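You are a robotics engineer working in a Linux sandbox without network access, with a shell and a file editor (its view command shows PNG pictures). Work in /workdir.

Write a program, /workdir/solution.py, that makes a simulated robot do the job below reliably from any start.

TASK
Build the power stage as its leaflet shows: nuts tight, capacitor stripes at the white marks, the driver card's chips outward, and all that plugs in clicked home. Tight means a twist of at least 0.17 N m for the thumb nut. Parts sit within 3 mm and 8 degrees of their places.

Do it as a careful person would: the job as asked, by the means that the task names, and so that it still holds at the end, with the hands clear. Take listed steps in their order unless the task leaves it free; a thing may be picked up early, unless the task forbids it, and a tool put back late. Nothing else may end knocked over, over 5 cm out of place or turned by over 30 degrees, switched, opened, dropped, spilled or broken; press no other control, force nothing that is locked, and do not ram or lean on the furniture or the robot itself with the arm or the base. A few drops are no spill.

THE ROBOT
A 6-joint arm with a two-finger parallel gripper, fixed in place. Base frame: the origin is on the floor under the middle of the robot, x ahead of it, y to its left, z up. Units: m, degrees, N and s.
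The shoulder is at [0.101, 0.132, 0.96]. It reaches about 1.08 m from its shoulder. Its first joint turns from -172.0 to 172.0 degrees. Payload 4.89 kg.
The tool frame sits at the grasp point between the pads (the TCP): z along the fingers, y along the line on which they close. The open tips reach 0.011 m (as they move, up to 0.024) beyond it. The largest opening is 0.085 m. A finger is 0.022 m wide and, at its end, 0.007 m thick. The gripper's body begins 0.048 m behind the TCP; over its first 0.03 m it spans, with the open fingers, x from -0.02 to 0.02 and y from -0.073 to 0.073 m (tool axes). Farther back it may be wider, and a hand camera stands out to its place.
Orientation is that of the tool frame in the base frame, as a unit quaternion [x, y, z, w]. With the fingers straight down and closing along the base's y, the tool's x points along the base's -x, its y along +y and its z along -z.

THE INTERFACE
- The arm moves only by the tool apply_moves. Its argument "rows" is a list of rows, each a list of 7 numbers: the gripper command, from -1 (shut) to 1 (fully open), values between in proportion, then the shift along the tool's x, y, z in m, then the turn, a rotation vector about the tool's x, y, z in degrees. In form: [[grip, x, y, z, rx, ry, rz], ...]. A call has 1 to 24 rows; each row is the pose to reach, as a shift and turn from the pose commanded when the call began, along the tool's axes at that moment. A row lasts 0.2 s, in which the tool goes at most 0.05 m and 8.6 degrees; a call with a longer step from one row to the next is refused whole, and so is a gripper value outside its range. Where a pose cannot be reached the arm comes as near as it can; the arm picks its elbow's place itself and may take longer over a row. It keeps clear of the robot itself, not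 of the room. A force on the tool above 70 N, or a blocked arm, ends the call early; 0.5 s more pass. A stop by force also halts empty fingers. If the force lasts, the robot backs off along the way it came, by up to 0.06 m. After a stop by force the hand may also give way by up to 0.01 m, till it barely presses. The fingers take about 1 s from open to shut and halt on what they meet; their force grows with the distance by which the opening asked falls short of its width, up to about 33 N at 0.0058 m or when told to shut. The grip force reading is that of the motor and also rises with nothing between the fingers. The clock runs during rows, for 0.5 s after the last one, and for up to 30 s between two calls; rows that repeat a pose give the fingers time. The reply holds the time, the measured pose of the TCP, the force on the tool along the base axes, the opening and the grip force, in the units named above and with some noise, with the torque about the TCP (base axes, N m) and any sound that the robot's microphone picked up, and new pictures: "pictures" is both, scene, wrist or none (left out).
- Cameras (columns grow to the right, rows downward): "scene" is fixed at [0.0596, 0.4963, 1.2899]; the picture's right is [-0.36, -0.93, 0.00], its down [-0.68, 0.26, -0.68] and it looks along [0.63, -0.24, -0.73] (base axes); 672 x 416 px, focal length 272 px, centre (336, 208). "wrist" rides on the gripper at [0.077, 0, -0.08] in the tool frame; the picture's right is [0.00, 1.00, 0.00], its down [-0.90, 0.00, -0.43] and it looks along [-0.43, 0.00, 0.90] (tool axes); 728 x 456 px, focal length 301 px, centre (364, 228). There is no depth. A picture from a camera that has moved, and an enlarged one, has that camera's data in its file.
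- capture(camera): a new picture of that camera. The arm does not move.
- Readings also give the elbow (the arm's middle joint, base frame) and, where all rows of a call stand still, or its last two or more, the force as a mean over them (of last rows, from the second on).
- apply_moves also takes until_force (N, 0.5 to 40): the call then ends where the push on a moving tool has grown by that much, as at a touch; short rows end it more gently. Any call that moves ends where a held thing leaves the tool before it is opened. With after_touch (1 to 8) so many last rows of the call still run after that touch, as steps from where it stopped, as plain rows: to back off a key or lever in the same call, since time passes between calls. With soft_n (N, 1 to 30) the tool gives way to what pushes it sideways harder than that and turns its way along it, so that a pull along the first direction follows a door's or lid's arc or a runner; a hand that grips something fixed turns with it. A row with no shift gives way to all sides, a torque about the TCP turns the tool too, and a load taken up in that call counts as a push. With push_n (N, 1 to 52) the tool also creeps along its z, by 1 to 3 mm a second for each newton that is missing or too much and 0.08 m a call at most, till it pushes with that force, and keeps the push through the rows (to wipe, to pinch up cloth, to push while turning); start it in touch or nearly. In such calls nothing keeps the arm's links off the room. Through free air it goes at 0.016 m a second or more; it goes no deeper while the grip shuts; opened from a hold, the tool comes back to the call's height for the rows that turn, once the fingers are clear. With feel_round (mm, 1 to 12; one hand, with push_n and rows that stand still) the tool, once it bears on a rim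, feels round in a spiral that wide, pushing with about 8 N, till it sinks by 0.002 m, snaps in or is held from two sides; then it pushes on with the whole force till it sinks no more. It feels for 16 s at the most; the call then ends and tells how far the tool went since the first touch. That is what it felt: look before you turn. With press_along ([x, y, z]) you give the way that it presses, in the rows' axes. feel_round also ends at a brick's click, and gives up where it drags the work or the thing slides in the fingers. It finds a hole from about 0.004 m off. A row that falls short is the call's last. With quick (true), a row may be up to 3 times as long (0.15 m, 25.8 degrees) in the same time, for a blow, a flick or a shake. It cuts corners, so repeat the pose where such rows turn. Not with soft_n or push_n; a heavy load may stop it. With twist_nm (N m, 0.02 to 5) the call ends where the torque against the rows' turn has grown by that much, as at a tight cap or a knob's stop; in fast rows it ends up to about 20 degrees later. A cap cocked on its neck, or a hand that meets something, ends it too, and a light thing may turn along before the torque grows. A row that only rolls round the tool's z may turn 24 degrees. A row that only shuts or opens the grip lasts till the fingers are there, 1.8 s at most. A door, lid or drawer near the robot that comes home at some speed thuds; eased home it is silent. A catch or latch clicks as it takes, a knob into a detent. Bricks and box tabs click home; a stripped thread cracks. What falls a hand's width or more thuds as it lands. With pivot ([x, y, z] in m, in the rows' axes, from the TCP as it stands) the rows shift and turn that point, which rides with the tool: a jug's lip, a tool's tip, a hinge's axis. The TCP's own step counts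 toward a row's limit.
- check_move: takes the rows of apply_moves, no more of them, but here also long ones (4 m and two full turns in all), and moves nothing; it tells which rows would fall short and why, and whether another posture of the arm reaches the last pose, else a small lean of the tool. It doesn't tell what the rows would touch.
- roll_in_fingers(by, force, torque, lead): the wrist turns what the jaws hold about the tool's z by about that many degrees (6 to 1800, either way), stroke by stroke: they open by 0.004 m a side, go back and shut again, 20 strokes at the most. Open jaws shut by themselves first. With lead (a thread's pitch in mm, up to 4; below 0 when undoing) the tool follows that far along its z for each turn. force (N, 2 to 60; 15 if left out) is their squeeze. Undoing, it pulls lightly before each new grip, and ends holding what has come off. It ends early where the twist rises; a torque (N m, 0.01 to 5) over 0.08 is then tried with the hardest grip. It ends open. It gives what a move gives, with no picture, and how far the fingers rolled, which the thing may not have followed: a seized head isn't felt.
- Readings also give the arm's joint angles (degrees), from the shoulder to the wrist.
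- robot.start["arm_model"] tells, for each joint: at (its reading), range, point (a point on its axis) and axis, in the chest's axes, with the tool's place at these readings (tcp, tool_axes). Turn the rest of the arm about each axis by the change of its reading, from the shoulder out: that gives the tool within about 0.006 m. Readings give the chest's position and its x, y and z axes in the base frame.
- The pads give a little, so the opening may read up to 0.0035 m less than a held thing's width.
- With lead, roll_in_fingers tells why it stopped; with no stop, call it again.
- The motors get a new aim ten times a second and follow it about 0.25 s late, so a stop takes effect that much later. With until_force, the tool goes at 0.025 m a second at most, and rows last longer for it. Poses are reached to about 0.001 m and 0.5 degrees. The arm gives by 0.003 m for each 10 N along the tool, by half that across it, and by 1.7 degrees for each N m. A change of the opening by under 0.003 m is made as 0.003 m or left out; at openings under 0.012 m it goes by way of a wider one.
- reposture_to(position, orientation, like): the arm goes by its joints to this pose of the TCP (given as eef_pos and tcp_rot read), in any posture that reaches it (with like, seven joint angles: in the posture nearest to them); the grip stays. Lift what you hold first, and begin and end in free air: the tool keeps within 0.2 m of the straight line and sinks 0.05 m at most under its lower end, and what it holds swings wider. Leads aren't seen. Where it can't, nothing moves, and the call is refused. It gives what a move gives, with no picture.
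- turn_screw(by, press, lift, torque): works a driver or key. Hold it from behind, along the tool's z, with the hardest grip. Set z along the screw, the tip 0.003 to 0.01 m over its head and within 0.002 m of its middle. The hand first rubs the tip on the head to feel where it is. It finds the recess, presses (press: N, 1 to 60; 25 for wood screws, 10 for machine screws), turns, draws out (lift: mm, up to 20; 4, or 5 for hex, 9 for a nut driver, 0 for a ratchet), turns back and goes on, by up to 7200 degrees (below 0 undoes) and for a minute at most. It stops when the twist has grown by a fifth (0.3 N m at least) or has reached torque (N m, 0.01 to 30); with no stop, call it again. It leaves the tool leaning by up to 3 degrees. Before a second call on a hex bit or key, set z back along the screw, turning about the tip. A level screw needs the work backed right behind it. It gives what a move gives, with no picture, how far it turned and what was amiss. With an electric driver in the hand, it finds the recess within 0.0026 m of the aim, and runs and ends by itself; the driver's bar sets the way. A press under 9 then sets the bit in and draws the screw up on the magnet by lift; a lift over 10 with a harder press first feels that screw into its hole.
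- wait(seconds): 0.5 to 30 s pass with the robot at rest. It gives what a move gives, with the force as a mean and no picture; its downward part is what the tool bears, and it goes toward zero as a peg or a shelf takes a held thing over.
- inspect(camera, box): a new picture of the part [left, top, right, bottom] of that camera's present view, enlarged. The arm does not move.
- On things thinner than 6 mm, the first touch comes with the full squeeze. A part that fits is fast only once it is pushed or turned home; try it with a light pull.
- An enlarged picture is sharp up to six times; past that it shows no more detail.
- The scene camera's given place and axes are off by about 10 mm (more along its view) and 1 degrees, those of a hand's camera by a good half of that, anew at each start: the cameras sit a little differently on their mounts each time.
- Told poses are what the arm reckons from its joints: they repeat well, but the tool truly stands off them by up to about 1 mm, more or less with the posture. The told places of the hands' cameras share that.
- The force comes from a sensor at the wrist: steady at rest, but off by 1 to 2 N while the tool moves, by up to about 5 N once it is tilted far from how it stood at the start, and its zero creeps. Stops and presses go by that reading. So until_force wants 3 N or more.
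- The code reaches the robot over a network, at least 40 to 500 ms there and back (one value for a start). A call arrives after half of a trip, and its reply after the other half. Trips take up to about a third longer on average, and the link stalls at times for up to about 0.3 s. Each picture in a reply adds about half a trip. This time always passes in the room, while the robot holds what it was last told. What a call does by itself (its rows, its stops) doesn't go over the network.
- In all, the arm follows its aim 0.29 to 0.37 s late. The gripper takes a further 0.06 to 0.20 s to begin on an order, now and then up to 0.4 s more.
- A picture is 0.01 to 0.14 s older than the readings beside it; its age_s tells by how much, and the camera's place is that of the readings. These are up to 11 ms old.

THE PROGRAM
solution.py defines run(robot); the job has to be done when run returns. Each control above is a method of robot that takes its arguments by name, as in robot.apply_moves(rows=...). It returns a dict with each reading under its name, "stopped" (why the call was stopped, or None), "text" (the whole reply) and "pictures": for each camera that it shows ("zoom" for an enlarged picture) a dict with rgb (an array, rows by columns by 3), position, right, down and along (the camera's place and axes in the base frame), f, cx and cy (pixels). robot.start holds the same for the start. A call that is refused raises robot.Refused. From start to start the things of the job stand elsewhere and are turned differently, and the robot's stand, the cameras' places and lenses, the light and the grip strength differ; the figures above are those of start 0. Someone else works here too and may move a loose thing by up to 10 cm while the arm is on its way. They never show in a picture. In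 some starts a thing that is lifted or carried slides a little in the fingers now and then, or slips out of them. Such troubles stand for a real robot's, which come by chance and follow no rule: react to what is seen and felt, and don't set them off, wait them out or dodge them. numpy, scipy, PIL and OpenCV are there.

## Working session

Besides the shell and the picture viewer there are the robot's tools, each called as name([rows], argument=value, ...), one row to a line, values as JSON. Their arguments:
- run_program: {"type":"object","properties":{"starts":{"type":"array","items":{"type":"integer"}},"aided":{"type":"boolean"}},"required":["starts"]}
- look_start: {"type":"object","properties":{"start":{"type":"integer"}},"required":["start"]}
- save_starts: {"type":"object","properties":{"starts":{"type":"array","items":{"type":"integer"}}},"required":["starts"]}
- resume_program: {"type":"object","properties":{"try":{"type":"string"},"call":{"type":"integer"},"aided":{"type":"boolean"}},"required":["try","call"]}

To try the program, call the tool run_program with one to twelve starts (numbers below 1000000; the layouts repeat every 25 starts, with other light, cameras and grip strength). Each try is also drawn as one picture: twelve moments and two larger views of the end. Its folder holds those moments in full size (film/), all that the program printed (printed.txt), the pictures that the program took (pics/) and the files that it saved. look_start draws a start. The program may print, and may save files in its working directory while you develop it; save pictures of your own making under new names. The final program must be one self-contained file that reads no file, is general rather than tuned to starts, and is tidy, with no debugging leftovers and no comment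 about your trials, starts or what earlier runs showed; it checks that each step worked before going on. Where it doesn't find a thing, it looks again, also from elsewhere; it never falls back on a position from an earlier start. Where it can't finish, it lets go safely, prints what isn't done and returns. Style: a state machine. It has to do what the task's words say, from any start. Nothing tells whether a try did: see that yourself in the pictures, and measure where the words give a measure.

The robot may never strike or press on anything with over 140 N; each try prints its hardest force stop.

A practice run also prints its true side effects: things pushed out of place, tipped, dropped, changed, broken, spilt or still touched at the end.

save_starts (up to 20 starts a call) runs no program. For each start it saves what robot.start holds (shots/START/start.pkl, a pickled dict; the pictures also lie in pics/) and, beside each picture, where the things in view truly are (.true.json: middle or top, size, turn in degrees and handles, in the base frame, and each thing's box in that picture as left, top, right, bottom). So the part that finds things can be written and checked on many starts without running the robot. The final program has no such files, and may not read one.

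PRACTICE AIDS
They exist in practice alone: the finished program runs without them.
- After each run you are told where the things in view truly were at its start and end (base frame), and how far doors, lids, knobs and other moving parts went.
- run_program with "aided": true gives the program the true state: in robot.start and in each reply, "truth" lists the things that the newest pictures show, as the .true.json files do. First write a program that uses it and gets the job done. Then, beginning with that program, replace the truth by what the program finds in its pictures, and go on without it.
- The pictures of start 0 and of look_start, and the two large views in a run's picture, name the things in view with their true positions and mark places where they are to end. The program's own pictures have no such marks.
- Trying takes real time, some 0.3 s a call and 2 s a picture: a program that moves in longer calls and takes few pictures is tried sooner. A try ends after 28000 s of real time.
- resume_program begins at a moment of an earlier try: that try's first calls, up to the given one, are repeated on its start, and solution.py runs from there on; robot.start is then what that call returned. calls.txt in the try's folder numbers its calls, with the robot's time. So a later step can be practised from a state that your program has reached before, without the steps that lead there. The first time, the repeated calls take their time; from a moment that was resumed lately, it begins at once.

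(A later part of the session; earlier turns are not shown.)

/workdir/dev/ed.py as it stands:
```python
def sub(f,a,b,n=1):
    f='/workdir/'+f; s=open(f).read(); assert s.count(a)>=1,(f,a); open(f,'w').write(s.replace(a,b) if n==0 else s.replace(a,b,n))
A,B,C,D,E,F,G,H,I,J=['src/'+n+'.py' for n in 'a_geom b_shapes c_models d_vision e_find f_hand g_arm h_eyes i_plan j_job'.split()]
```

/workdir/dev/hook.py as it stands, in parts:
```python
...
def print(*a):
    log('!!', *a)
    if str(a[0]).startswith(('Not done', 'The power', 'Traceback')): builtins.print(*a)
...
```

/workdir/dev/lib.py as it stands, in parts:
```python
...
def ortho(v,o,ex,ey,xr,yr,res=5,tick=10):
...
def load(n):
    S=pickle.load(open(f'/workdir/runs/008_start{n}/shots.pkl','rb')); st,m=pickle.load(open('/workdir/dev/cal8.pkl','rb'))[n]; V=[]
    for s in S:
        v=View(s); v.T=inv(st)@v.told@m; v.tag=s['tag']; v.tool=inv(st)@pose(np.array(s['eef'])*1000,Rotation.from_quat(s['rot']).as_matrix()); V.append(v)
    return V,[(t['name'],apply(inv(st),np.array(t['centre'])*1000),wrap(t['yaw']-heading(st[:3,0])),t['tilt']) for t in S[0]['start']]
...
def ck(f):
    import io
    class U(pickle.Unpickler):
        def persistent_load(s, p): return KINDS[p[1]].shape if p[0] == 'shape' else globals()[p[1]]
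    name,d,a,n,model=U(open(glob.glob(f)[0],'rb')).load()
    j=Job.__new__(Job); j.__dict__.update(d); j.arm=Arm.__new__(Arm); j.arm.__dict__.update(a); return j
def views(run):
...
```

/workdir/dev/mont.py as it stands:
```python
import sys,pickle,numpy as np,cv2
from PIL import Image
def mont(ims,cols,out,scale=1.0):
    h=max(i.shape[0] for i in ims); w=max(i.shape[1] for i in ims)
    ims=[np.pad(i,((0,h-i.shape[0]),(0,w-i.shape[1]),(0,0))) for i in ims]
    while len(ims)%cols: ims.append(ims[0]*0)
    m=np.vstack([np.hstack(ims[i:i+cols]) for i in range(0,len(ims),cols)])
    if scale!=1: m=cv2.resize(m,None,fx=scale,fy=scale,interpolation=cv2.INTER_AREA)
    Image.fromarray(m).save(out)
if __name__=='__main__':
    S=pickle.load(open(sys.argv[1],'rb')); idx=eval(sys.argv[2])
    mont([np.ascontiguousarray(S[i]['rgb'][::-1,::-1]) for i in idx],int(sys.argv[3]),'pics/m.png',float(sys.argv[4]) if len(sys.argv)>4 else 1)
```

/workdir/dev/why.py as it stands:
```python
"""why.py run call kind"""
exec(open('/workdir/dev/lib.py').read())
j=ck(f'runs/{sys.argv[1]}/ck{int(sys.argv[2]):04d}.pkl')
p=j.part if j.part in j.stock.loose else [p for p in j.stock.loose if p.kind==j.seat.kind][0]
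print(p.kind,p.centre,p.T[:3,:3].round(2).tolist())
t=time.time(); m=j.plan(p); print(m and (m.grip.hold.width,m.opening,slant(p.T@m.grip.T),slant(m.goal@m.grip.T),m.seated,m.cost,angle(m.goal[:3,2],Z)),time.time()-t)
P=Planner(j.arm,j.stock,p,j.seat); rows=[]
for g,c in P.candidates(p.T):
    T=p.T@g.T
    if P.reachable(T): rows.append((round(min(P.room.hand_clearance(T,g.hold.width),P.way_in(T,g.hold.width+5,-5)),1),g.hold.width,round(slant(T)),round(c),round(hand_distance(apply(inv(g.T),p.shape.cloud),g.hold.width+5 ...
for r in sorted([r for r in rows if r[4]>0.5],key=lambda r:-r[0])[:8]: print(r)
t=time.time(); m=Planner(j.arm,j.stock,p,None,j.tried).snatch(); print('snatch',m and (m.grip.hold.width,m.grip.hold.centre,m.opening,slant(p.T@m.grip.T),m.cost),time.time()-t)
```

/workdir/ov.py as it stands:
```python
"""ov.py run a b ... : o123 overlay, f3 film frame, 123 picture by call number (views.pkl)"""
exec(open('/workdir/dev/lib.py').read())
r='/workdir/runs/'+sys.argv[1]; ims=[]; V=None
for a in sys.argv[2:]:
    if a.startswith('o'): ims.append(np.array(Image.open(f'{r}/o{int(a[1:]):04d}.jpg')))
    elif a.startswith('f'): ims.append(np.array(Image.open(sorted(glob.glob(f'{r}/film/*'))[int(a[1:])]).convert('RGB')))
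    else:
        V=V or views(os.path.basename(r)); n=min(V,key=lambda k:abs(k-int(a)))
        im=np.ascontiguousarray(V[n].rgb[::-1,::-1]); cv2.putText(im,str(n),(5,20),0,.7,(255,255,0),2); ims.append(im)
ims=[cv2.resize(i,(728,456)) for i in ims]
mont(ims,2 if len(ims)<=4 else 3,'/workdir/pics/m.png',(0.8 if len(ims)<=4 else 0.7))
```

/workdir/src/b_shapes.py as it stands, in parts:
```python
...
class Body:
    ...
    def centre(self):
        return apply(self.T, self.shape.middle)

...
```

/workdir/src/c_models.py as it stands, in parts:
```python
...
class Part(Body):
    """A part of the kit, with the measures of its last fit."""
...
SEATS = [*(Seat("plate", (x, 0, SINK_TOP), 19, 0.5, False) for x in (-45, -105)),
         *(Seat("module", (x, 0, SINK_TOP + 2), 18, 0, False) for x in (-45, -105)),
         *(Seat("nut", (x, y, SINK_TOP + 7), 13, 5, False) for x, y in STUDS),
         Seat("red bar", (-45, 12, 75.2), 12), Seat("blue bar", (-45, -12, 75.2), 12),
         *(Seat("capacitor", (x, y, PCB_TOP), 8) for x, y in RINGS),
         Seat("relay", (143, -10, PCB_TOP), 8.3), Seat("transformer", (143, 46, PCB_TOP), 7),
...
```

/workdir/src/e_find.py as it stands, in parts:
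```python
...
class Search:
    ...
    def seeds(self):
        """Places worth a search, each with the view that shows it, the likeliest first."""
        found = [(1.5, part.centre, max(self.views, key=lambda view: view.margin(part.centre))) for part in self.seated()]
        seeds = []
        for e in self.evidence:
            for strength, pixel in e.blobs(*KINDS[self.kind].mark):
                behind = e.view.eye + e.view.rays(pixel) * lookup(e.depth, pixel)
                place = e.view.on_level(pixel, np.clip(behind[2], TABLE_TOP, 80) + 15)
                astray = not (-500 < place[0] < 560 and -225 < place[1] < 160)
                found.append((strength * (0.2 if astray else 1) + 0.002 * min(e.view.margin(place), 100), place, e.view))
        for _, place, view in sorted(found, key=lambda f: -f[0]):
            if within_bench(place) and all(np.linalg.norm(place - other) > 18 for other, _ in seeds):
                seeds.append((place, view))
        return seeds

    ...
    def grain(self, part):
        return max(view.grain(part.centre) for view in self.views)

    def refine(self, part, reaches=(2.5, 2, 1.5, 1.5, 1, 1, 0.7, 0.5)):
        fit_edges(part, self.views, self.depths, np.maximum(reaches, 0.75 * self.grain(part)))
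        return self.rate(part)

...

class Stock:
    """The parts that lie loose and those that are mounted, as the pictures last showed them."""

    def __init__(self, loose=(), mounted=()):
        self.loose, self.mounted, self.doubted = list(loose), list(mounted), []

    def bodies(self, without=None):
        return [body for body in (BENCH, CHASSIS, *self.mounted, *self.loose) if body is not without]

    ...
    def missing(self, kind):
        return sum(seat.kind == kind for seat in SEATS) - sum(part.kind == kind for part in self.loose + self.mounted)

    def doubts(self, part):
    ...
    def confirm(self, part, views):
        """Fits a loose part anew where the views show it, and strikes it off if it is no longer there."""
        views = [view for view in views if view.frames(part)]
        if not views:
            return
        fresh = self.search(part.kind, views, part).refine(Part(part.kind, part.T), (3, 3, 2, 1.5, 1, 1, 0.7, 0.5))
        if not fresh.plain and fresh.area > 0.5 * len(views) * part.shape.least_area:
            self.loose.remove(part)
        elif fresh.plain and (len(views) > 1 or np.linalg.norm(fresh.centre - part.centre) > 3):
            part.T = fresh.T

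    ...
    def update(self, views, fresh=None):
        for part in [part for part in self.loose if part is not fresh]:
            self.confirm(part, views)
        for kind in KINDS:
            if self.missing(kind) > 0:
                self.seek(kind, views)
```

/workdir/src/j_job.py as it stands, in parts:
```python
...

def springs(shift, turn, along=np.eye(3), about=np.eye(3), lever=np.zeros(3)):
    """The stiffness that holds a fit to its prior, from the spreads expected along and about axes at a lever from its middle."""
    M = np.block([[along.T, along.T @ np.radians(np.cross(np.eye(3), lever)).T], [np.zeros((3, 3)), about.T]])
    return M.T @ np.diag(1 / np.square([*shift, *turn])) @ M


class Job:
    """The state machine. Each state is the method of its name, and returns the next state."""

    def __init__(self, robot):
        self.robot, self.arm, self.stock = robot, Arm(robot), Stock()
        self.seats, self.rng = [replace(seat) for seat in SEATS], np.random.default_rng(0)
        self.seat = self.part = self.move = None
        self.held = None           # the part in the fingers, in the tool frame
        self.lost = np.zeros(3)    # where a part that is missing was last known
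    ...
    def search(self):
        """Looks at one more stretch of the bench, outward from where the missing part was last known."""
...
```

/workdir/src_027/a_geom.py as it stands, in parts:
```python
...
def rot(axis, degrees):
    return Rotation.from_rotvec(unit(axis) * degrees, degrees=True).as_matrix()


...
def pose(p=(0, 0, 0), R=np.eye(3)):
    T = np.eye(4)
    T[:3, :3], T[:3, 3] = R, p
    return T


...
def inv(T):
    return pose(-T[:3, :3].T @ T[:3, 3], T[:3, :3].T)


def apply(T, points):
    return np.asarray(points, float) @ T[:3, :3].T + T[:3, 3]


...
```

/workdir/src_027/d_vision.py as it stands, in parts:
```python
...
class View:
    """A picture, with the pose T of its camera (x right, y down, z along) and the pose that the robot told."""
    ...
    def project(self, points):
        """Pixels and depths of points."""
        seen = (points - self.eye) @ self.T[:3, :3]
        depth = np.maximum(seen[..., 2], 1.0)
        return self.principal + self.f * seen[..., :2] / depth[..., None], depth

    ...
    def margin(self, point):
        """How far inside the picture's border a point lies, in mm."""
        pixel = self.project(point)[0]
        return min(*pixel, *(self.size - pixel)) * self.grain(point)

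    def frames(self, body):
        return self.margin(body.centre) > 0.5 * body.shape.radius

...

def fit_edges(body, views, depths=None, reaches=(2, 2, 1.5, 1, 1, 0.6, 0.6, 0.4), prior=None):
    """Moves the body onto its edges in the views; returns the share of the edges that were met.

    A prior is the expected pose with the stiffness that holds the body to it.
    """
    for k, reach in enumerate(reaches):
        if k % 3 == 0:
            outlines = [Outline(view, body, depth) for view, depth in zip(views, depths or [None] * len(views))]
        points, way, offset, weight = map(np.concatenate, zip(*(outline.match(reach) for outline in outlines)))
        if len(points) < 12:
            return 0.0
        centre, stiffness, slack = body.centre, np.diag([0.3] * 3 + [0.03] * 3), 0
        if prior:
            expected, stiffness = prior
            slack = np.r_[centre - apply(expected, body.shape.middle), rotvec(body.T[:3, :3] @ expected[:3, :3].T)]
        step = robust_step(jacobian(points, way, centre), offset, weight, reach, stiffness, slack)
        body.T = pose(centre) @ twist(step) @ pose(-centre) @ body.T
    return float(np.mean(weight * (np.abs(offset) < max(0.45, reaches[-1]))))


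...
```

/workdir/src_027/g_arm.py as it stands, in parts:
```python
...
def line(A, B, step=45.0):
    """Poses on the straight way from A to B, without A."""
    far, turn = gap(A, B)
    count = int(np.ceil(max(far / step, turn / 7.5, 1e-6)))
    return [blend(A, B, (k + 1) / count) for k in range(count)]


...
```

```bash
cd /workdir && python3 ov.py 044_start38 259 261; cp pics/m.png pics/m1.png; python3 ov.py 044_start39 272 274;  cp pics/m.png pics/m2.png; python3 ov.py 044_start41 416 f11; cp pics/m.png pics/m3.png; python3 -c "
from PIL import Image
ims=[Image.open(f'pics/m{k}.png') for k in (1,2,3)]
W,H=ims[0].size
o=Image.new('RGB',(W,H*3))
for k,i in enumerate(ims): o.paste(i,(0,k*H))
o.save('pics/m.png')"; sed -n 216p runs/044_start38/log.txt; sed -n 218,222p runs/044_start38/log.txt | cut -c1-500
```

```text
    transformer [265.   5.  18.] 93; card [313.  61.  25.] 5; capacitor [ 250. -130.   17.] 90; capacitor [360.  21.  19.] 88; red bar [ 116. -125.   16.] 4; blue bar [ 116. -170.   17.] 1; fan [-467.  -30.    3.] 92; relay [450. -88.   7.] 104; nut [ -17. -115.   10.] 78; capacitor [-634. -199.   26.] 171; nut [-45. -40.  78.] 1 []
#261 t904 LOCATE nut
#265 t914 TIGHTEN nut
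   seen nut #267 ok d[-0.24 -0.16  0.05] r0.1 e1.00 c2.62 a1.13
   #268 apply_moves {'until_force': 7} p[-45.18 -40.37 112.02] F[ 0.71 -0.85  0.3 ] w36.4  
   #269 roll_in_fingers {'by': 720, 'force': 25, 'torque': 0.24, 'lead': 0.7} p[-44.55 -39.73 112.02] F[ 1.2  -0.21  0.  ] w37.6  {'fingers rolled': 720.0, 'strokes': 6}
```

View /workdir/pics/m.png

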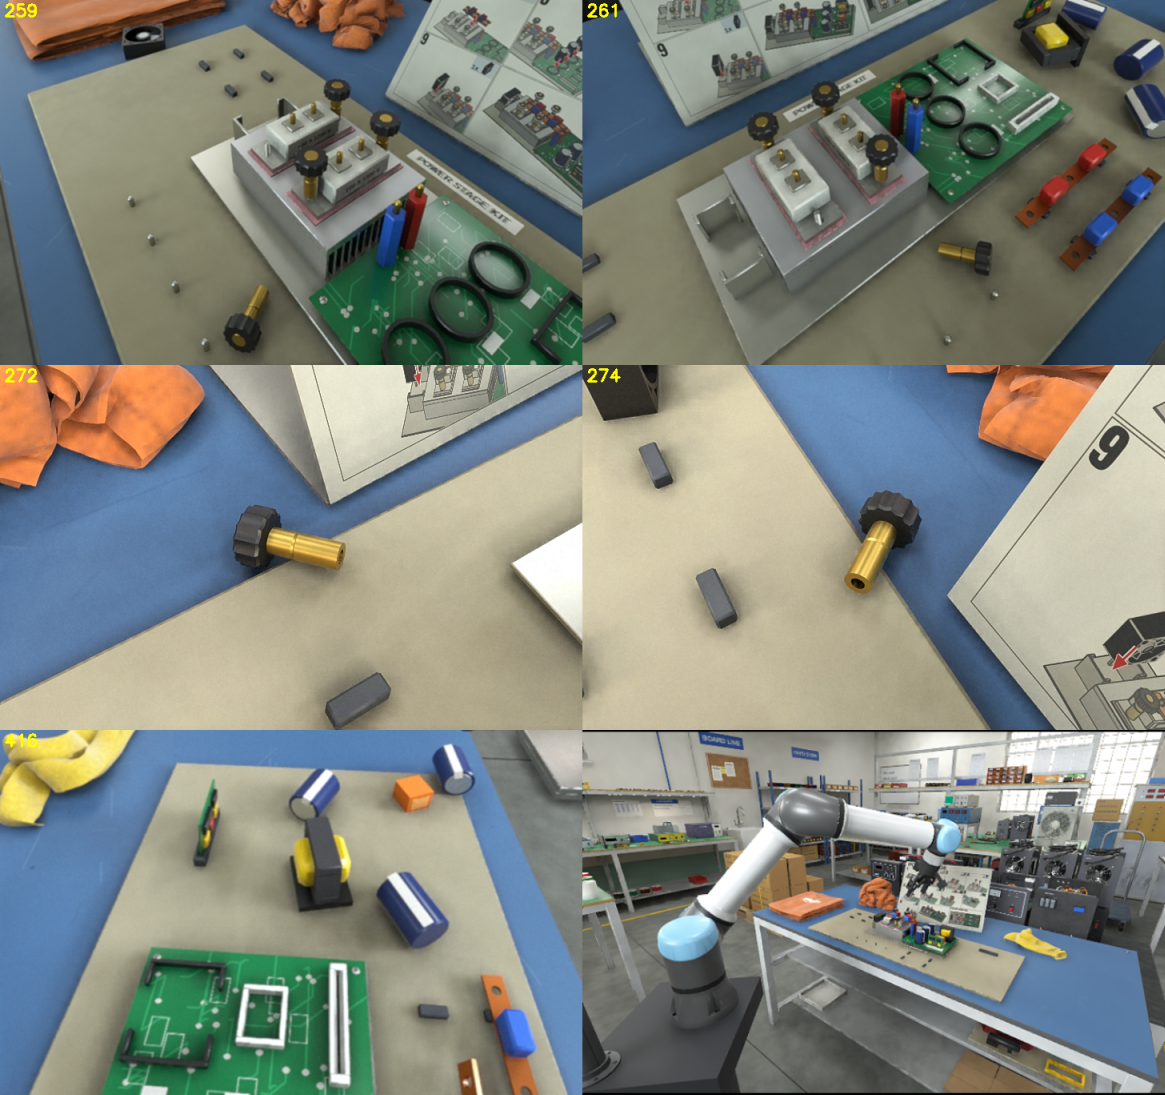

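```bash
cd /workdir && awk '/^#350 /,/^#470 /' runs/044_start41/log.txt | grep -o "^#[0-9]* t[0-9]* [A-Z]*\|nut \[[^]]*\] [0-9]*\|^!!.*" | grep -v CHOOSE | tr '\n' ' ' | cut -c1-2500; echo; grep -n "def margin\|def frames\|def grain" -A6 src/d_vision.py; cat src/h_eyes.py; grep -h "leaflet" shots/{0,1,2,3}/pics/*scene.true.json | head -3; python3 - <<'E'
import json,glob,numpy as np
for n in range(20):
    fs=glob.glob(f'/workdir/shots/{n}/pics/*.true.json')
    T={}
    for f in fs:
        d=json.load(open(f)); d=d if isinstance(d,list) else d.get('things',d)
        for t in d: T[t['name']]=t
    if n==0: print(T.keys(), T.get('power stage leaflet'))
    c,l=T.get('power chassis'),T.get('power stage leaflet')
    if c and l:
        k=[x for x in c if 'turn' in x][0]; a=np.radians(c[k]); d=(np.array(l['middle'])-c['middle'])*1000
        print(n, round(d[0]*np.cos(a)+d[1]*np.sin(a)), round(-d[0]*np.sin(a)+d[1]*np.cos(a)), l[k]-c[k], l['size'])
E
```

```text
#350 t1290 LOCATE !! The nut is not where it was. #354 t1298 SEARCH nut [-189.  -15.   45.] 81 #358 t1310 LOCATE !! The nut is not where it was. #362 t1318 SEARCH #366 t1327 SEARCH #370 t1336 SEARCH #374 t1343 SEARCH nut [-175.    7.   47.] 70 #378 t1352 LOCATE !! The nut is not where it was. #382 t1360 SEARCH #386 t1371 SEARCH #390 t1382 SEARCH #394 t1399 SEARCH #398 t1408 SEARCH #402 t1422 SEARCH #406 t1431 SEARCH nut [219. -23.  20.] 46 #410 t1441 LOCATE !! The nut is not where it was. #414 t1451 SEARCH nut [316. 262.  15.] 53 #418 t1460 LOCATE !! LOCATE: no place to look from #418 t1460 RECOVER #420 t1467 LOCATE !! LOCATE: no place to look from #420 t1467 RECOVER #422 t1472 LOCATE #422 t1472 SEARCH #426 t1476 SEARCH nut [524. 209.  10.] 46 #430 t1484 LOCATE !! LOCATE: no place to look from #430 t1484 RECOVER #432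 t1490 LOCATE !! LOCATE: no place to look from #432 t1490 RECOVER #434 t1494 LOCATE #434 t1494 SEARCH #438 t1501 SEARCH #442 t1512 SEARCH #446 t1520 SEARCH #450 t1530 SEARCH #454 t1538 SEARCH #458 t1548 SEARCH nut [527. 194.  15.] 20 #462 t1557 LOCATE !! LOCATE: no place to look from #462 t1557 RECOVER #464 t1565 LOCATE !! LOCATE: no place to look from #464 t1565 RECOVER !! GIVE UP nut #464 t1565 LOCATE #468 t1572 GRASP #474 t1586 LIFT #475 t1589 SET !! DROP red bar ('travel', 0.2415375377054194) [  56. -140.   81.] !! SET_DOWN: dropped on purpose #480 t1596 RECOVER #482 t1600 SEARCH nut [527. 194.  15.] 20 #486 t1606 LOCATE #490 t1616 GRASP #496 t1634 LIFT #497 t1636 SET #504 t1653 LOCATE #508 t1659 GRASP #514 t1674 LIFT #515 t1676 SET #521 t1689 LOCATE #525 t1697 GRASP #531 t1712 LIFT #532 t1714 ALIGN #539 t1727 INSERT #540 t1730 PRESS #543 t1738 CHECK #544 t1738 LOCATE #548 t1745 GRASP #554 t1759 LIFT #555 t1761 ALIGN !! DROP blue bar ('travel', 0.5442810049897497) [  32. -118.  137.] !! ALIGN: dropped on purpose #560 t1772 RECOVER #562 t1776 SEARCH nut [527. 194.  15.] 20 #566 t1781 LOCATE #570 t1791 GRASP #576 t1808 LIFT #577 t1810 ALIGN #583 t1824 INSERT #584 t1826 PRESS #587 t1834 CHECK #588 t1834 LOCATE #592 t1844 GRASP #598 t1860 LIFT #599 t1862 SET !! DROP capacitor ('travel', 0.7454176333517241) [322. -95.  79.] !! SET_DOWN: dropped on purpose #604 t1871 RECOVER #606 t1876 SEARCH nut [527. 194.  15.] 20 #610 t1883 LOCATE #614 t1895 GRASP #620 t1913 LIFT #621 t1915 SET #627 t1929 LOCATE #631 t1935 GRASP #637 t1953 LIFT #638 t1955 SET #644 t1968 LOCATE #648 t1976 GRASP #654 t1994 LIFT #655 t1996 ALIGN #662 t2010 INSERT #663 t2013 PRESS

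26:    def grain(self, point):
27-        """The size of a pixel at the point."""
28-        return float(self.project(point)[1] / self.f)
29-
30-    def shows(self, pixels, margin=0):
31-        return ((pixels >= margin) & (pixels <= self.size - 1 - margin)).all(-1)
32-
33:    def margin(self, point):
34-        """How far inside the picture's border a point lies, in mm."""
35-        pixel = self.project(point)[0]
36-        return min(*pixel, *(self.size - pixel)) * self.grain(point)
37-
38:    def frames(self, body):
39-        return self.margin(body.centre) > 0.5 * body.shape.radius
40-
41-    def rays(self, pixels):
42-        """The step for each mm of depth behind the pixels."""
43-        return (pixels - self.principal) / self.f @ self.T[:3, :2].T + self.T[:3, 2]
44-


# ---------------------------------------------------------------- finding the chassis

PCB_MIDDLE = np.array([94.0, 0, PCB_TOP])


def green_patches(view, level, purity):
    """Rectangles (middle, heading of the long side) of green that could be the circuit board, the likeliest first."""
    red, green, blue = cv2.split(cv2.blur(view.rgb.astype(np.float32), (2, 2)))
    mask = ((green > red + purity * (0.3 * red + 5)) & (green > blue + purity * (0.12 * blue + 3))).astype(np.uint8)
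    size = max(3, int(view.f / 50))
    count, labels, stats, _ = cv2.connectedComponentsWithStats(cv2.morphologyEx(mask, cv2.MORPH_CLOSE, np.ones((size, size))))
    found = []
    for label in np.flatnonzero(stats[1:, cv2.CC_STAT_AREA] > 60) + 1:
        points = view.on_level(np.argwhere(labels == label)[:, ::-1], level)
        middle, sides, turn = cv2.minAreaRect(points[:, :2].astype(np.float32))
        misfit = np.abs(np.log((np.sort(sides) + 1) / (156, 184))).sum()
        if misfit < 1.2 and 400 < np.hypot(*middle) < 1200:
            found.append((misfit, np.array([*middle, level]), turn + 90 * (sides[0] < sides[1])))
    return [patch[1:] for patch in sorted(found, key=lambda patch: patch[0])]


def likely_boards(view):
    return [patch for purity in (1, 0.4) for patch in green_patches(view, BOARD_HEIGHT + PCB_TOP, purity)[:2]]


def station_at(middle, turn):
    return pose(middle, rot(Z, turn)) @ pose(-PCB_MIDDLE)


def chassis_in(view, guess=None):
    """The chassis' pose in the base frame as one view shows it, or None. The view is left standing in the station frame."""
    view.T, view.hand = view.told, []
    guesses = [] if guess is None else [guess]
    for middle, turn in likely_boards(view):
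        guesses += [station_at(middle, turn + quarter) for quarter in (0, 180, 90, 270)]
    best = (0.55, None)
    for shift in ((0, 0, 0), (12, 0, 0), (-12, 0, 0), (0, 12, 0), (0, -12, 0)):
        for T in guesses:
            body = Body(CHASSIS.shape, T @ pose(shift))
            if fit_edges(body, [view], reaches=(12, 10, 8, 6, 6, 4, 3, 2, 2)) > 0.5:
                fit_edges(body, [view])
                met = fit_edges(Body(body.shape, body.T), [view], reaches=(1.4 * view.grain(body.centre),))
                best = max(best, (met, body.T), key=lambda pair: pair[0])
            if best[0] > 0.68:
                break
        if best[1] is not None:
            view.T = inv(best[1]) @ view.told
            return best[1]
    return None
dict_keys(['pink insulator plate', 'white switching module', 'small square fan', 'thumb nut', 'red bus bar', 'blue bus bar', 'striped capacitor', 'main transformer', 'orange start relay']) None
```

```bash
cd /workdir && cat dev/lib.py | head -60; cat > /tmp/a.py <<'E'
exec(open('/workdir/dev/lib.py').read())
j=ck('runs/044_start38/ck0257.pkl'); V=views('044_start38'); vs=[V[259],V[261]]
for p in j.stock.loose:
    w=[v for v in vs if v.frames(p)]
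    if w:
        f=j.stock.search(p.kind,w,p).refine(Part(p.kind,p.T),(3,3,2,1.5,1,1,0.7,0.5))
        print(p.kind,p.centre.round(),len(w),[round(v.margin(p.centre)) for v in w],round(w[0].grain(p.centre),2),f.centre.round(),'e%.2f c%.2f a%.2f'%(f.edges,f.colour,f.area/f.shape.least_area),f.sunk,f.plain)
j.stock.update(vs)
for f in j.stock.loose:
    if f.kind=='capacitor': print(f.centre.round(),'e%.2f c%.2f a%.2f'%(f.edges,f.colour,f.area/f.shape.least_area),[round(v.margin(f.centre)) for v in vs],[round(v.grain(f.centre),2) for v in vs])
E
python3 /tmp/a.py
```

```text
import os; os.environ["OMP_NUM_THREADS"]=os.environ["OPENBLAS_NUM_THREADS"]="1"
import glob,pickle,sys,time,os
for _f in sorted(glob.glob('/workdir/src/*.py')): exec(compile(open(_f).read(),_f,'exec'))
from PIL import Image
sys.path.insert(0,'/workdir/dev')
from mont import mont
np.set_printoptions(suppress=True,linewidth=170,precision=3)
RUNS=(0,2,3,4,5,7,8,9,13,15,16,17)
def over(v,bs,depth=None,sc=1,col=(255,0,255)):
    im=cv2.resize(v.rgb,None,fx=sc,fy=sc,interpolation=cv2.INTER_CUBIC)
    for b in bs:
        for p in v.project(apply(b.T,Outline(v,b,depth).rows[:,:3]))[0]: cv2.circle(im,(int(((p[0]+.5)*sc-.5)*16),int(((p[1]+.5)*sc-.5)*16)),14,col,-1,cv2.LINE_AA,4)
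    return np.ascontiguousarray(im[::-1,::-1])
def ortho(v,o,ex,ey,xr,yr,res=5,tick=10):
    xs=np.arange(xr[0],xr[1],1/res); ys=np.arange(yr[1],yr[0],-1/res)
    P=np.array(o)+xs[None,:,None]*np.array(ex)+ys[:,None,None]*np.array(ey)
    uv=v.project(P)[0].astype(np.float32)
    im=cv2.remap(v.rgb,uv[...,0],uv[...,1],cv2.INTER_CUBIC)
    ov=im.copy()
    for x in range(int(np.ceil(xr[0]/tick))*tick,int(xr[1]),tick):
        k=round((x-xr[0])*res); cv2.line(ov,(k,0),(k,im.shape[0]),(255,0,255),1); cv2.putText(im,str(x),(k+2,11),0,.4,(255,255,0),1); cv2.putText(ov,str(x),(k+2,11),0,.4,(255,255,0),1)
    for y in range(int(np.ceil(yr[0]/tick))*tick,int(yr[1]),tick):
        k=round((yr[1]-y)*res); cv2.line(ov,(0,k),(im.shape[1],k),(255,0,255),1); cv2.putText(im,str(y),(2,k-2),0,.4,(255,255,0),1); cv2.putText(ov,str(y),(2,k-2),0,.4,(255,255,0),1)
    return cv2.addWeighted(im,.6,ov,.4,0)
def load(n):
    S=pickle.load(open(f'/workdir/runs/008_start{n}/shots.pkl','rb')); st,m=pickle.load(open('/workdir/dev/cal8.pkl','rb'))[n]; V=[]
    for s in S:
        v=View(s); v.T=inv(st)@v.told@m; v.tag=s['tag']; v.tool=inv(st)@pose(np.array(s['eef'])*1000,Rotation.from_quat(s['rot']).as_matrix()); V.append(v)
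    return V,[(t['name'],apply(inv(st),np.array(t['centre'])*1000),wrap(t['yaw']-heading(st[:3,0])),t['tilt']) for t in S[0]['start']]
KN=['plate','module','plate','module','fan','nut','nut','nut','nut','red bar','blue bar','capacitor','capacitor','capacitor','transformer','relay']
def mkview(s):
    v=View.__new__(View); v.rgb=s['rgb']; v.f=s['f']; v.principal=s['pr']; v.size=np.array(v.rgb.shape[1::-1]); v.T=v.told=s['T']; v.likelihood=None
    v.hand=[Body(fingers_shape(s['w']),s['tool'])]; v.tool=s['tool']; return v
NAME={'pink insulator plate':'plate','white switching module':'module','small square fan':'fan','thumb nut':'nut','red bus bar':'red bar','blue bus bar':'blue bar','striped capacitor':'capacitor','main transformer':'transformer','orange start relay':'relay'}
def ck(f):
    import io
    class U(pickle.Unpickler):
        def persistent_load(s, p): return KINDS[p[1]].shape if p[0] == 'shape' else globals()[p[1]]
    name,d,a,n,model=U(open(glob.glob(f)[0],'rb')).load()
    j=Job.__new__(Job); j.__dict__.update(d); j.arm=Arm.__new__(Arm); j.arm.__dict__.update(a); return j
def views(run):
    r='/workdir/runs/'+run; f=open(r+'/views.pkl','rb'); out={}; L=[]
    while True:
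        try: L.append(pickle.load(f))
        except EOFError: break
    P=sorted(glob.glob(r+'/pics/*_zoom.png'),key=lambda p:int(os.path.basename(p).split('_')[0]))[-len(L):]
    class D(dict):
        def __getitem__(s,n):
            d,p=dict.__getitem__(s,n); d['rgb']=np.array(Image.open(p).convert('RGB')); return mkview(d)
    return D({d['n']:(d,p) for d,p in zip(L,P)})
transformer [260.   1.  23.] 1 [55] 1.01 [265.   5.  18.] e0.80 c2.34 a1.30 False True
capacitor [ 250. -130.   17.] 1 [16] 0.86 [ 251. -130.   16.] e0.72 c2.58 a0.94 False True
capacitor [357.  20.  17.] 1 [18] 1.12 [360.  21.  19.] e0.98 c2.55 a0.91 False True
red bar [ 116. -125.   16.] 1 [86] 0.75 [ 116. -125.   15.] e0.86 c2.46 a1.50 False True
blue bar [ 116. -170.   17.] 1 [40] 0.7 [ 115. -171.   16.] e0.82 c2.44 a1.36 False True
fan [-472.  -28.    1.] 1 [65] 1.26 [-467.  -30.    3.] e0.69 c2.51 a1.26 False True
nut [ -16. -115.   10.] 2 [36, 91] 0.57 [ -17. -115.   10.] e0.87 c2.59 a2.35 False True
capacitor [336. -79.  10.] 1 [28] 1.0 [340. -75.   5.] e0.96 c1.42 a0.97 True False
[ 250. -130.   17.] e0.69 c2.58 a3.41 [-214, 16] [0.2, 0.86]
[360.  21.  19.] e0.75 c2.48 a3.50 [-232, 16] [0.2, 1.12]
[-634. -199.   26.] e0.85 c1.87 a0.59 [1, -432] [1.28, 0.01]
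```

```bash
cd /workdir && python3 - <<'E'
exec(open('/workdir/dev/ed.py').read())
sub(E,'''                astray = not (-500 < place[0] < 560 and -225 < place[1] < 160)
                found.append((strength * (0.2 if astray else 1)''','''                found.append((strength * (0.2 if astray(place) else 1)''')
sub(E,'''class Stock:''','''def astray(place):
    """Whether a place is so far from the board that what seems to lie there may well be something else."""
    return not (-500 < place[0] < 560 and -225 < place[1] < 160)


class Stock:''')
sub(E,'''        return sum(seat.kind == kind for seat in SEATS) - sum(part.kind == kind for part in self.loose + self.mounted)
''','''        known = [part for part in self.loose + self.mounted if not astray(part.centre)]
        return sum(seat.kind == kind for seat in SEATS) - sum(part.kind == kind for part in known)
''')
sub(E,'''    def refine(self, part, reaches=(2.5, 2, 1.5, 1.5, 1, 1, 0.7, 0.5)):
        fit_edges(part, self.views, self.depths, np.maximum(reaches, 0.75 * self.grain(part)))
''','''    def refine(self, part, reaches=(2.5, 2, 1.5, 1.5, 1, 1, 0.7, 0.5), prior=None):
        fit_edges(part, self.views, self.depths, np.maximum(reaches, 0.75 * self.grain(part)), prior)
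''')
sub(E,'''        fresh = self.search(part.kind, views, part).refine(Part(part.kind, part.T), (3, 3, 2, 1.5, 1, 1, 0.7, 0.5))
''','''        prior = (part.T, springs((9, 9, 0.2), (9, 9, 9))) if len(views) == 1 else None
        fresh = self.search(part.kind, views, part).refine(Part(part.kind, part.T), (3, 3, 2, 1.5, 1, 1, 0.7, 0.5), prior)
''')
s=open('/workdir/'+J).read()
a=s.index('def springs('); b=s.index('class Job:')
sp=s[a:b]; open('/workdir/'+J,'w').write(s[:a]+s[b:])
sub(D,'def fit_edges(',sp+'def fit_edges(')
E
sed -n '/^def fit_edges/,/^def [a-z]*(/p' src/d_vision.py | head -50; python3 /tmp/a.py
cat > /tmp/b.py <<'E'
exec(open('/workdir/dev/lib.py').read())
ims=[]
for r in ('044_start38','044_start39','044_start40','044_start41','044_start53','044_start57','044_start59','044_start62'):
    V=views(r); ns=sorted(V); 
    j=ck(sorted(glob.glob(f'runs/{r}/ck*.pkl'))[1]); 
    sv=[n for n in ns if n>=int(sorted(glob.glob(f'runs/{r}/ck*.pkl'))[0][-8:-4])][:5]
    v=V[sv[2]]
    ims.append(ortho(v,(0,0,-10),X,Y,(-350,350),(100,330),res=1.0,tick=50))
mont(ims,2,'/workdir/pics/m.png',1)
E
python3 /tmp/b.py
```

```text
def fit_edges(body, views, depths=None, reaches=(2, 2, 1.5, 1, 1, 0.6, 0.6, 0.4), prior=None):
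    """Moves the body onto its edges in the views; returns the share of the edges that were met.

    A prior is the expected pose with the stiffness that holds the body to it.
    """
    for k, reach in enumerate(reaches):
        if k % 3 == 0:
            outlines = [Outline(view, body, depth) for view, depth in zip(views, depths or [None] * len(views))]
        points, way, offset, weight = map(np.concatenate, zip(*(outline.match(reach) for outline in outlines)))
        if len(points) < 12:
            return 0.0
        centre, stiffness, slack = body.centre, np.diag([0.3] * 3 + [0.03] * 3), 0
        if prior:
            expected, stiffness = prior
            slack = np.r_[centre - apply(expected, body.shape.middle), rotvec(body.T[:3, :3] @ expected[:3, :3].T)]
        step = robust_step(jacobian(points, way, centre), offset, weight, reach, stiffness, slack)
        body.T = pose(centre) @ twist(step) @ pose(-centre) @ body.T
    return float(np.mean(weight * (np.abs(offset) < max(0.45, reaches[-1]))))


def calibrate(views, station, mount):
transformer [260.   1.  23.] 1 [55] 1.01 [265.   5.  18.] e0.80 c2.34 a1.30 False True
capacitor [ 250. -130.   17.] 1 [16] 0.86 [ 251. -130.   16.] e0.72 c2.58 a0.94 False True
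capacitor [357.  20.  17.] 1 [18] 1.12 [360.  21.  19.] e0.98 c2.55 a0.91 False True
red bar [ 116. -125.   16.] 1 [86] 0.75 [ 116. -125.   15.] e0.86 c2.46 a1.50 False True
blue bar [ 116. -170.   17.] 1 [40] 0.7 [ 115. -171.   16.] e0.82 c2.44 a1.36 False True
fan [-472.  -28.    1.] 1 [65] 1.26 [-467.  -30.    3.] e0.69 c2.51 a1.26 False True
nut [ -16. -115.   10.] 2 [36, 91] 0.57 [ -17. -115.   10.] e0.87 c2.59 a2.35 False True
capacitor [336. -79.  10.] 1 [28] 1.0 [340. -75.   5.] e0.96 c1.42 a0.97 True False
[ 250. -130.   17.] e0.69 c2.58 a3.41 [-214, 16] [0.2, 0.86]
[362.  21.  17.] e0.75 c2.48 a3.50 [-234, 16] [0.2, 1.12]
[333. -77.  10.] e0.98 c1.95 a0.96 [-258, 32] [0.15, 1.0]
```

View /workdir/pics/m.png

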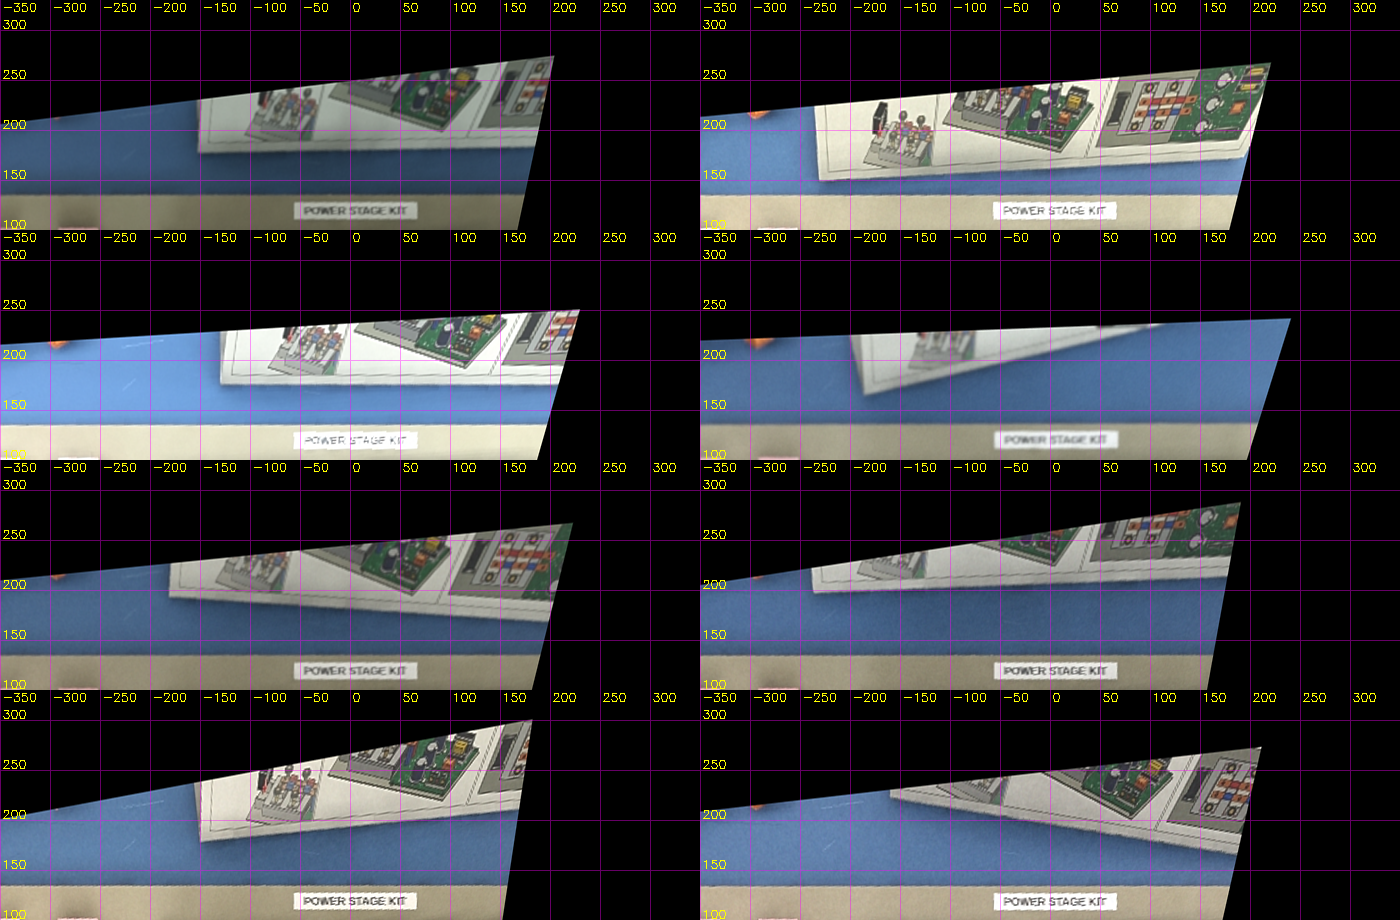

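```bash
cd /workdir && cat > /tmp/b.py <<'E'
exec(open('/workdir/dev/lib.py').read())
def calviews(r):
    cks=sorted(glob.glob(f'runs/{r}/ck*.pkl')); j=ck(cks[0]); n0=int(cks[0][-8:-4]); V=views(r); out=[]
    P=sorted(glob.glob(f'runs/{r}/pics/*_zoom.json'),key=lambda p:int(os.path.basename(p).split('_')[0]))
    import json
    for n,p in list(zip(sorted(V),P)):
        if len([m for m in V if n0<m<=n])>5: break
        v=V[n]; d=json.load(open(p)); d['rgb']=v.rgb; w=View(d); w.T=inv(j.arm.station)@w.told@j.arm.mount; w.hand=[]; out.append(w)
    return out,j
if __name__=='__main__':
    vs,j=calviews('044_start39')
    ims=[]
    for v in vs[:6]:
        im=v.rgb.copy()
        T=pose((-18,161,-10),rot(Z,3))
        for a,b in (((-215,0,0),(215,0,0)),((-215,0,0),(-215,120,266)),((215,0,0),(215,120,266)),((-215,120,266),(215,120,266))):
            p=v.project(apply(T,[a,b]))[0].astype(int); cv2.line(im,tuple(p[0].tolist()),tuple(p[1].tolist()),(255,0,255),1)
        ims.append(np.ascontiguousarray(im[::-1,::-1]))
    mont(ims,2,'/workdir/pics/m.png',0.8)
E
python3 /tmp/b.py
```

```text
(no output)
```

View /workdir/pics/m.png

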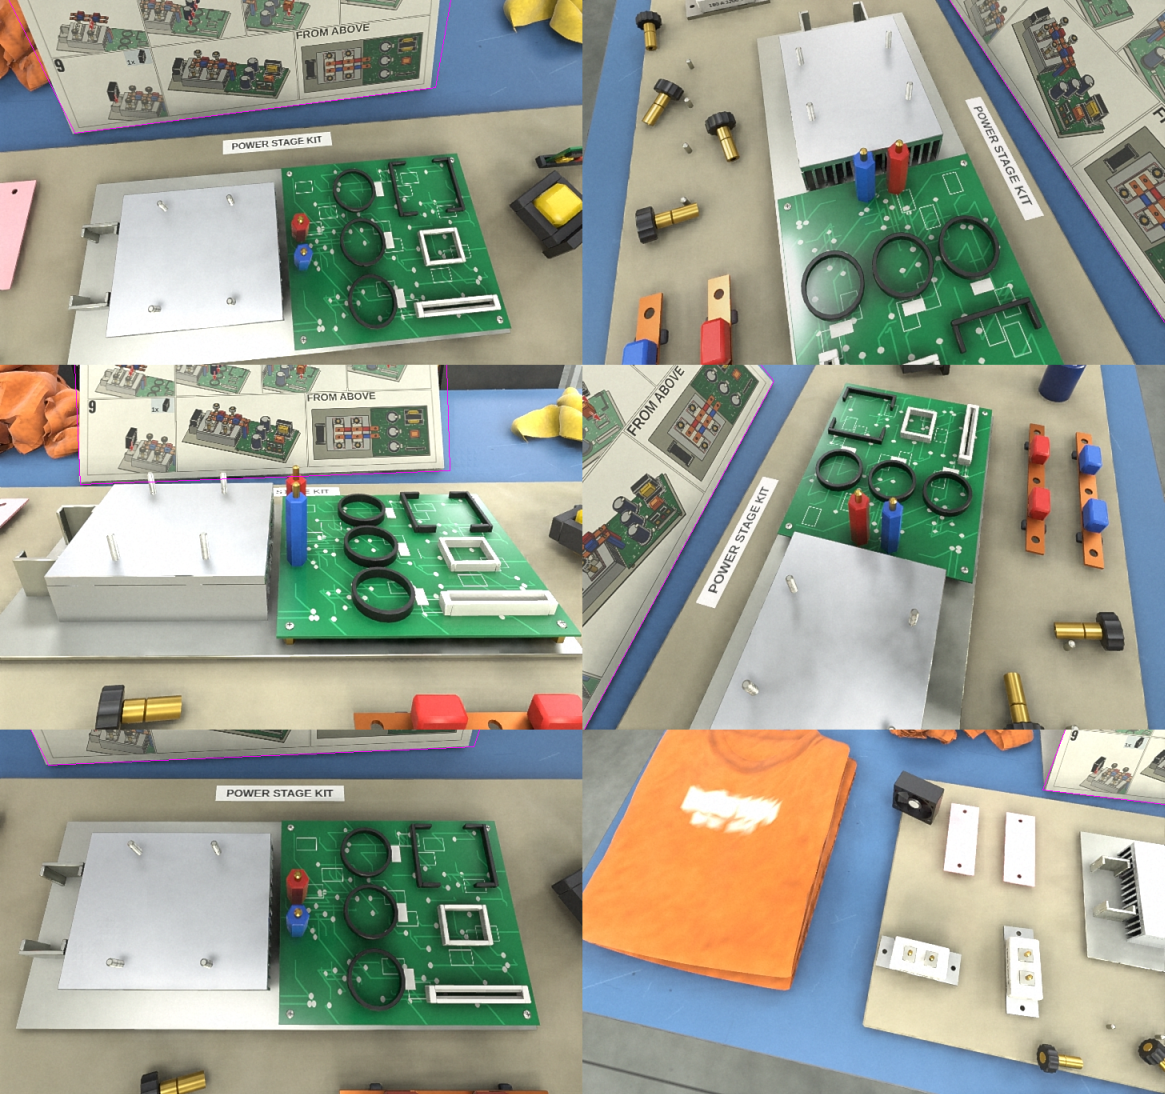

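```bash
cd /workdir && grep -n "skyline\|within_bench\|Room(\|Search(\|Stock(\|^def lookup" src/*.py dev/t_*.py dev/why.py | cut -c1-190; grep -n "^def lookup" -A6 src/d_vision.py; sed -n 1,25p src/d_vision.py
```

```text
src/d_vision.py:81:def lookup(image, pixels):
src/e_find.py:150:            if within_bench(place) and all(np.linalg.norm(place - other) > 18 for other, _ in seeds):
src/e_find.py:251:        return part if part.plain and within_bench(part.centre) else None
src/e_find.py:254:def within_bench(place):
src/e_find.py:273:        return Room(self.bodies(without))
src/e_find.py:284:        return Search(kind, [Evidence(view, self.bodies(without)) for view in views], self.mounted)
src/e_find.py:305:            part = Search(kind, showing[:1] + [e for e in showing[1:3] if e.view.margin(place) > -10], self.mounted).find(place)
src/f_hand.py:49:def skyline(points):
src/f_hand.py:72:        above = (corners[:, 2] - skyline(corners)).min()
src/f_hand.py:82:        above = most if standing else (corners[:, 2] - skyline(corners)).min()
src/g_arm.py:57:        return q if (wrist[:, 2] > skyline(wrist)).all() else None
src/j_job.py:35:        self.robot, self.arm, self.stock = robot, Arm(robot), Stock()
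src/j_job.py:195:            stock = Stock([other for other in self.stock.loose if other not in away], self.stock.mounted)
src/j_job.py:383:        arm.travel(shifted(T, 40 * Z), Room([*self.stock.bodies(), nut]))
dev/t_find.py:8:        t=time.time(); S=Stock().search(KN[i],vs); t1=time.time()-t
dev/t_plan.py:5:    S,st,th=pickle.load(open(f'runs/009_start{n}/survey.pkl','rb')); f=f'dev/stock{n}.pkl'; k=Stock()
dev/t_rand.py:17:    S,st,th=pickle.load(open(f'runs/009_start{n}/survey.pkl','rb')); k=Stock(); seat=SEATS[si]
dev/t_stock.py:6:    k=Stock(); t=time.time(); k.update(V); txt=f'{n}: {time.time()-t:.1f}s missing {[(q,k.missing(q)) for q in KINDS if k.missing(q)]}\n'; res=[]
81:def lookup(image, pixels):
82-    """Values of a half-size image at pixels of the whole picture."""
83-    column = np.clip((pixels[..., 0] + 0.5) * 0.5, 0, image.shape[1] - 1).astype(np.int32)
84-    row = np.clip((pixels[..., 1] + 0.5) * 0.5, 0, image.shape[0] - 1).astype(np.int32)
85-    return image[row, column]
86-
87-


# ---------------------------------------------------------------- pictures

class View:
    """A picture, with the pose T of its camera (x right, y down, z along) and the pose that the robot told."""

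    def __init__(self, picture):
        self.rgb, self.f = np.ascontiguousarray(picture["rgb"], np.uint8), picture["f"]
        self.principal = np.array([picture["cx"], picture["cy"]]) - 0.5
        self.size = np.array(self.rgb.shape[1::-1])
        axes = np.column_stack([picture[k] for k in ("right", "down", "along")])
        self.T = self.told = pose(np.array(picture["position"]) * 1000, Rotation.from_matrix(axes).as_matrix())
        self.hand, self.likelihood = [], None

    @property
    def eye(self):
        return self.T[:3, 3]

    def project(self, points):
        """Pixels and depths of points."""
        seen = (points - self.eye) @ self.T[:3, :3]
        depth = np.maximum(seen[..., 2], 1.0)
        return self.principal + self.f * seen[..., :2] / depth[..., None], depth
```

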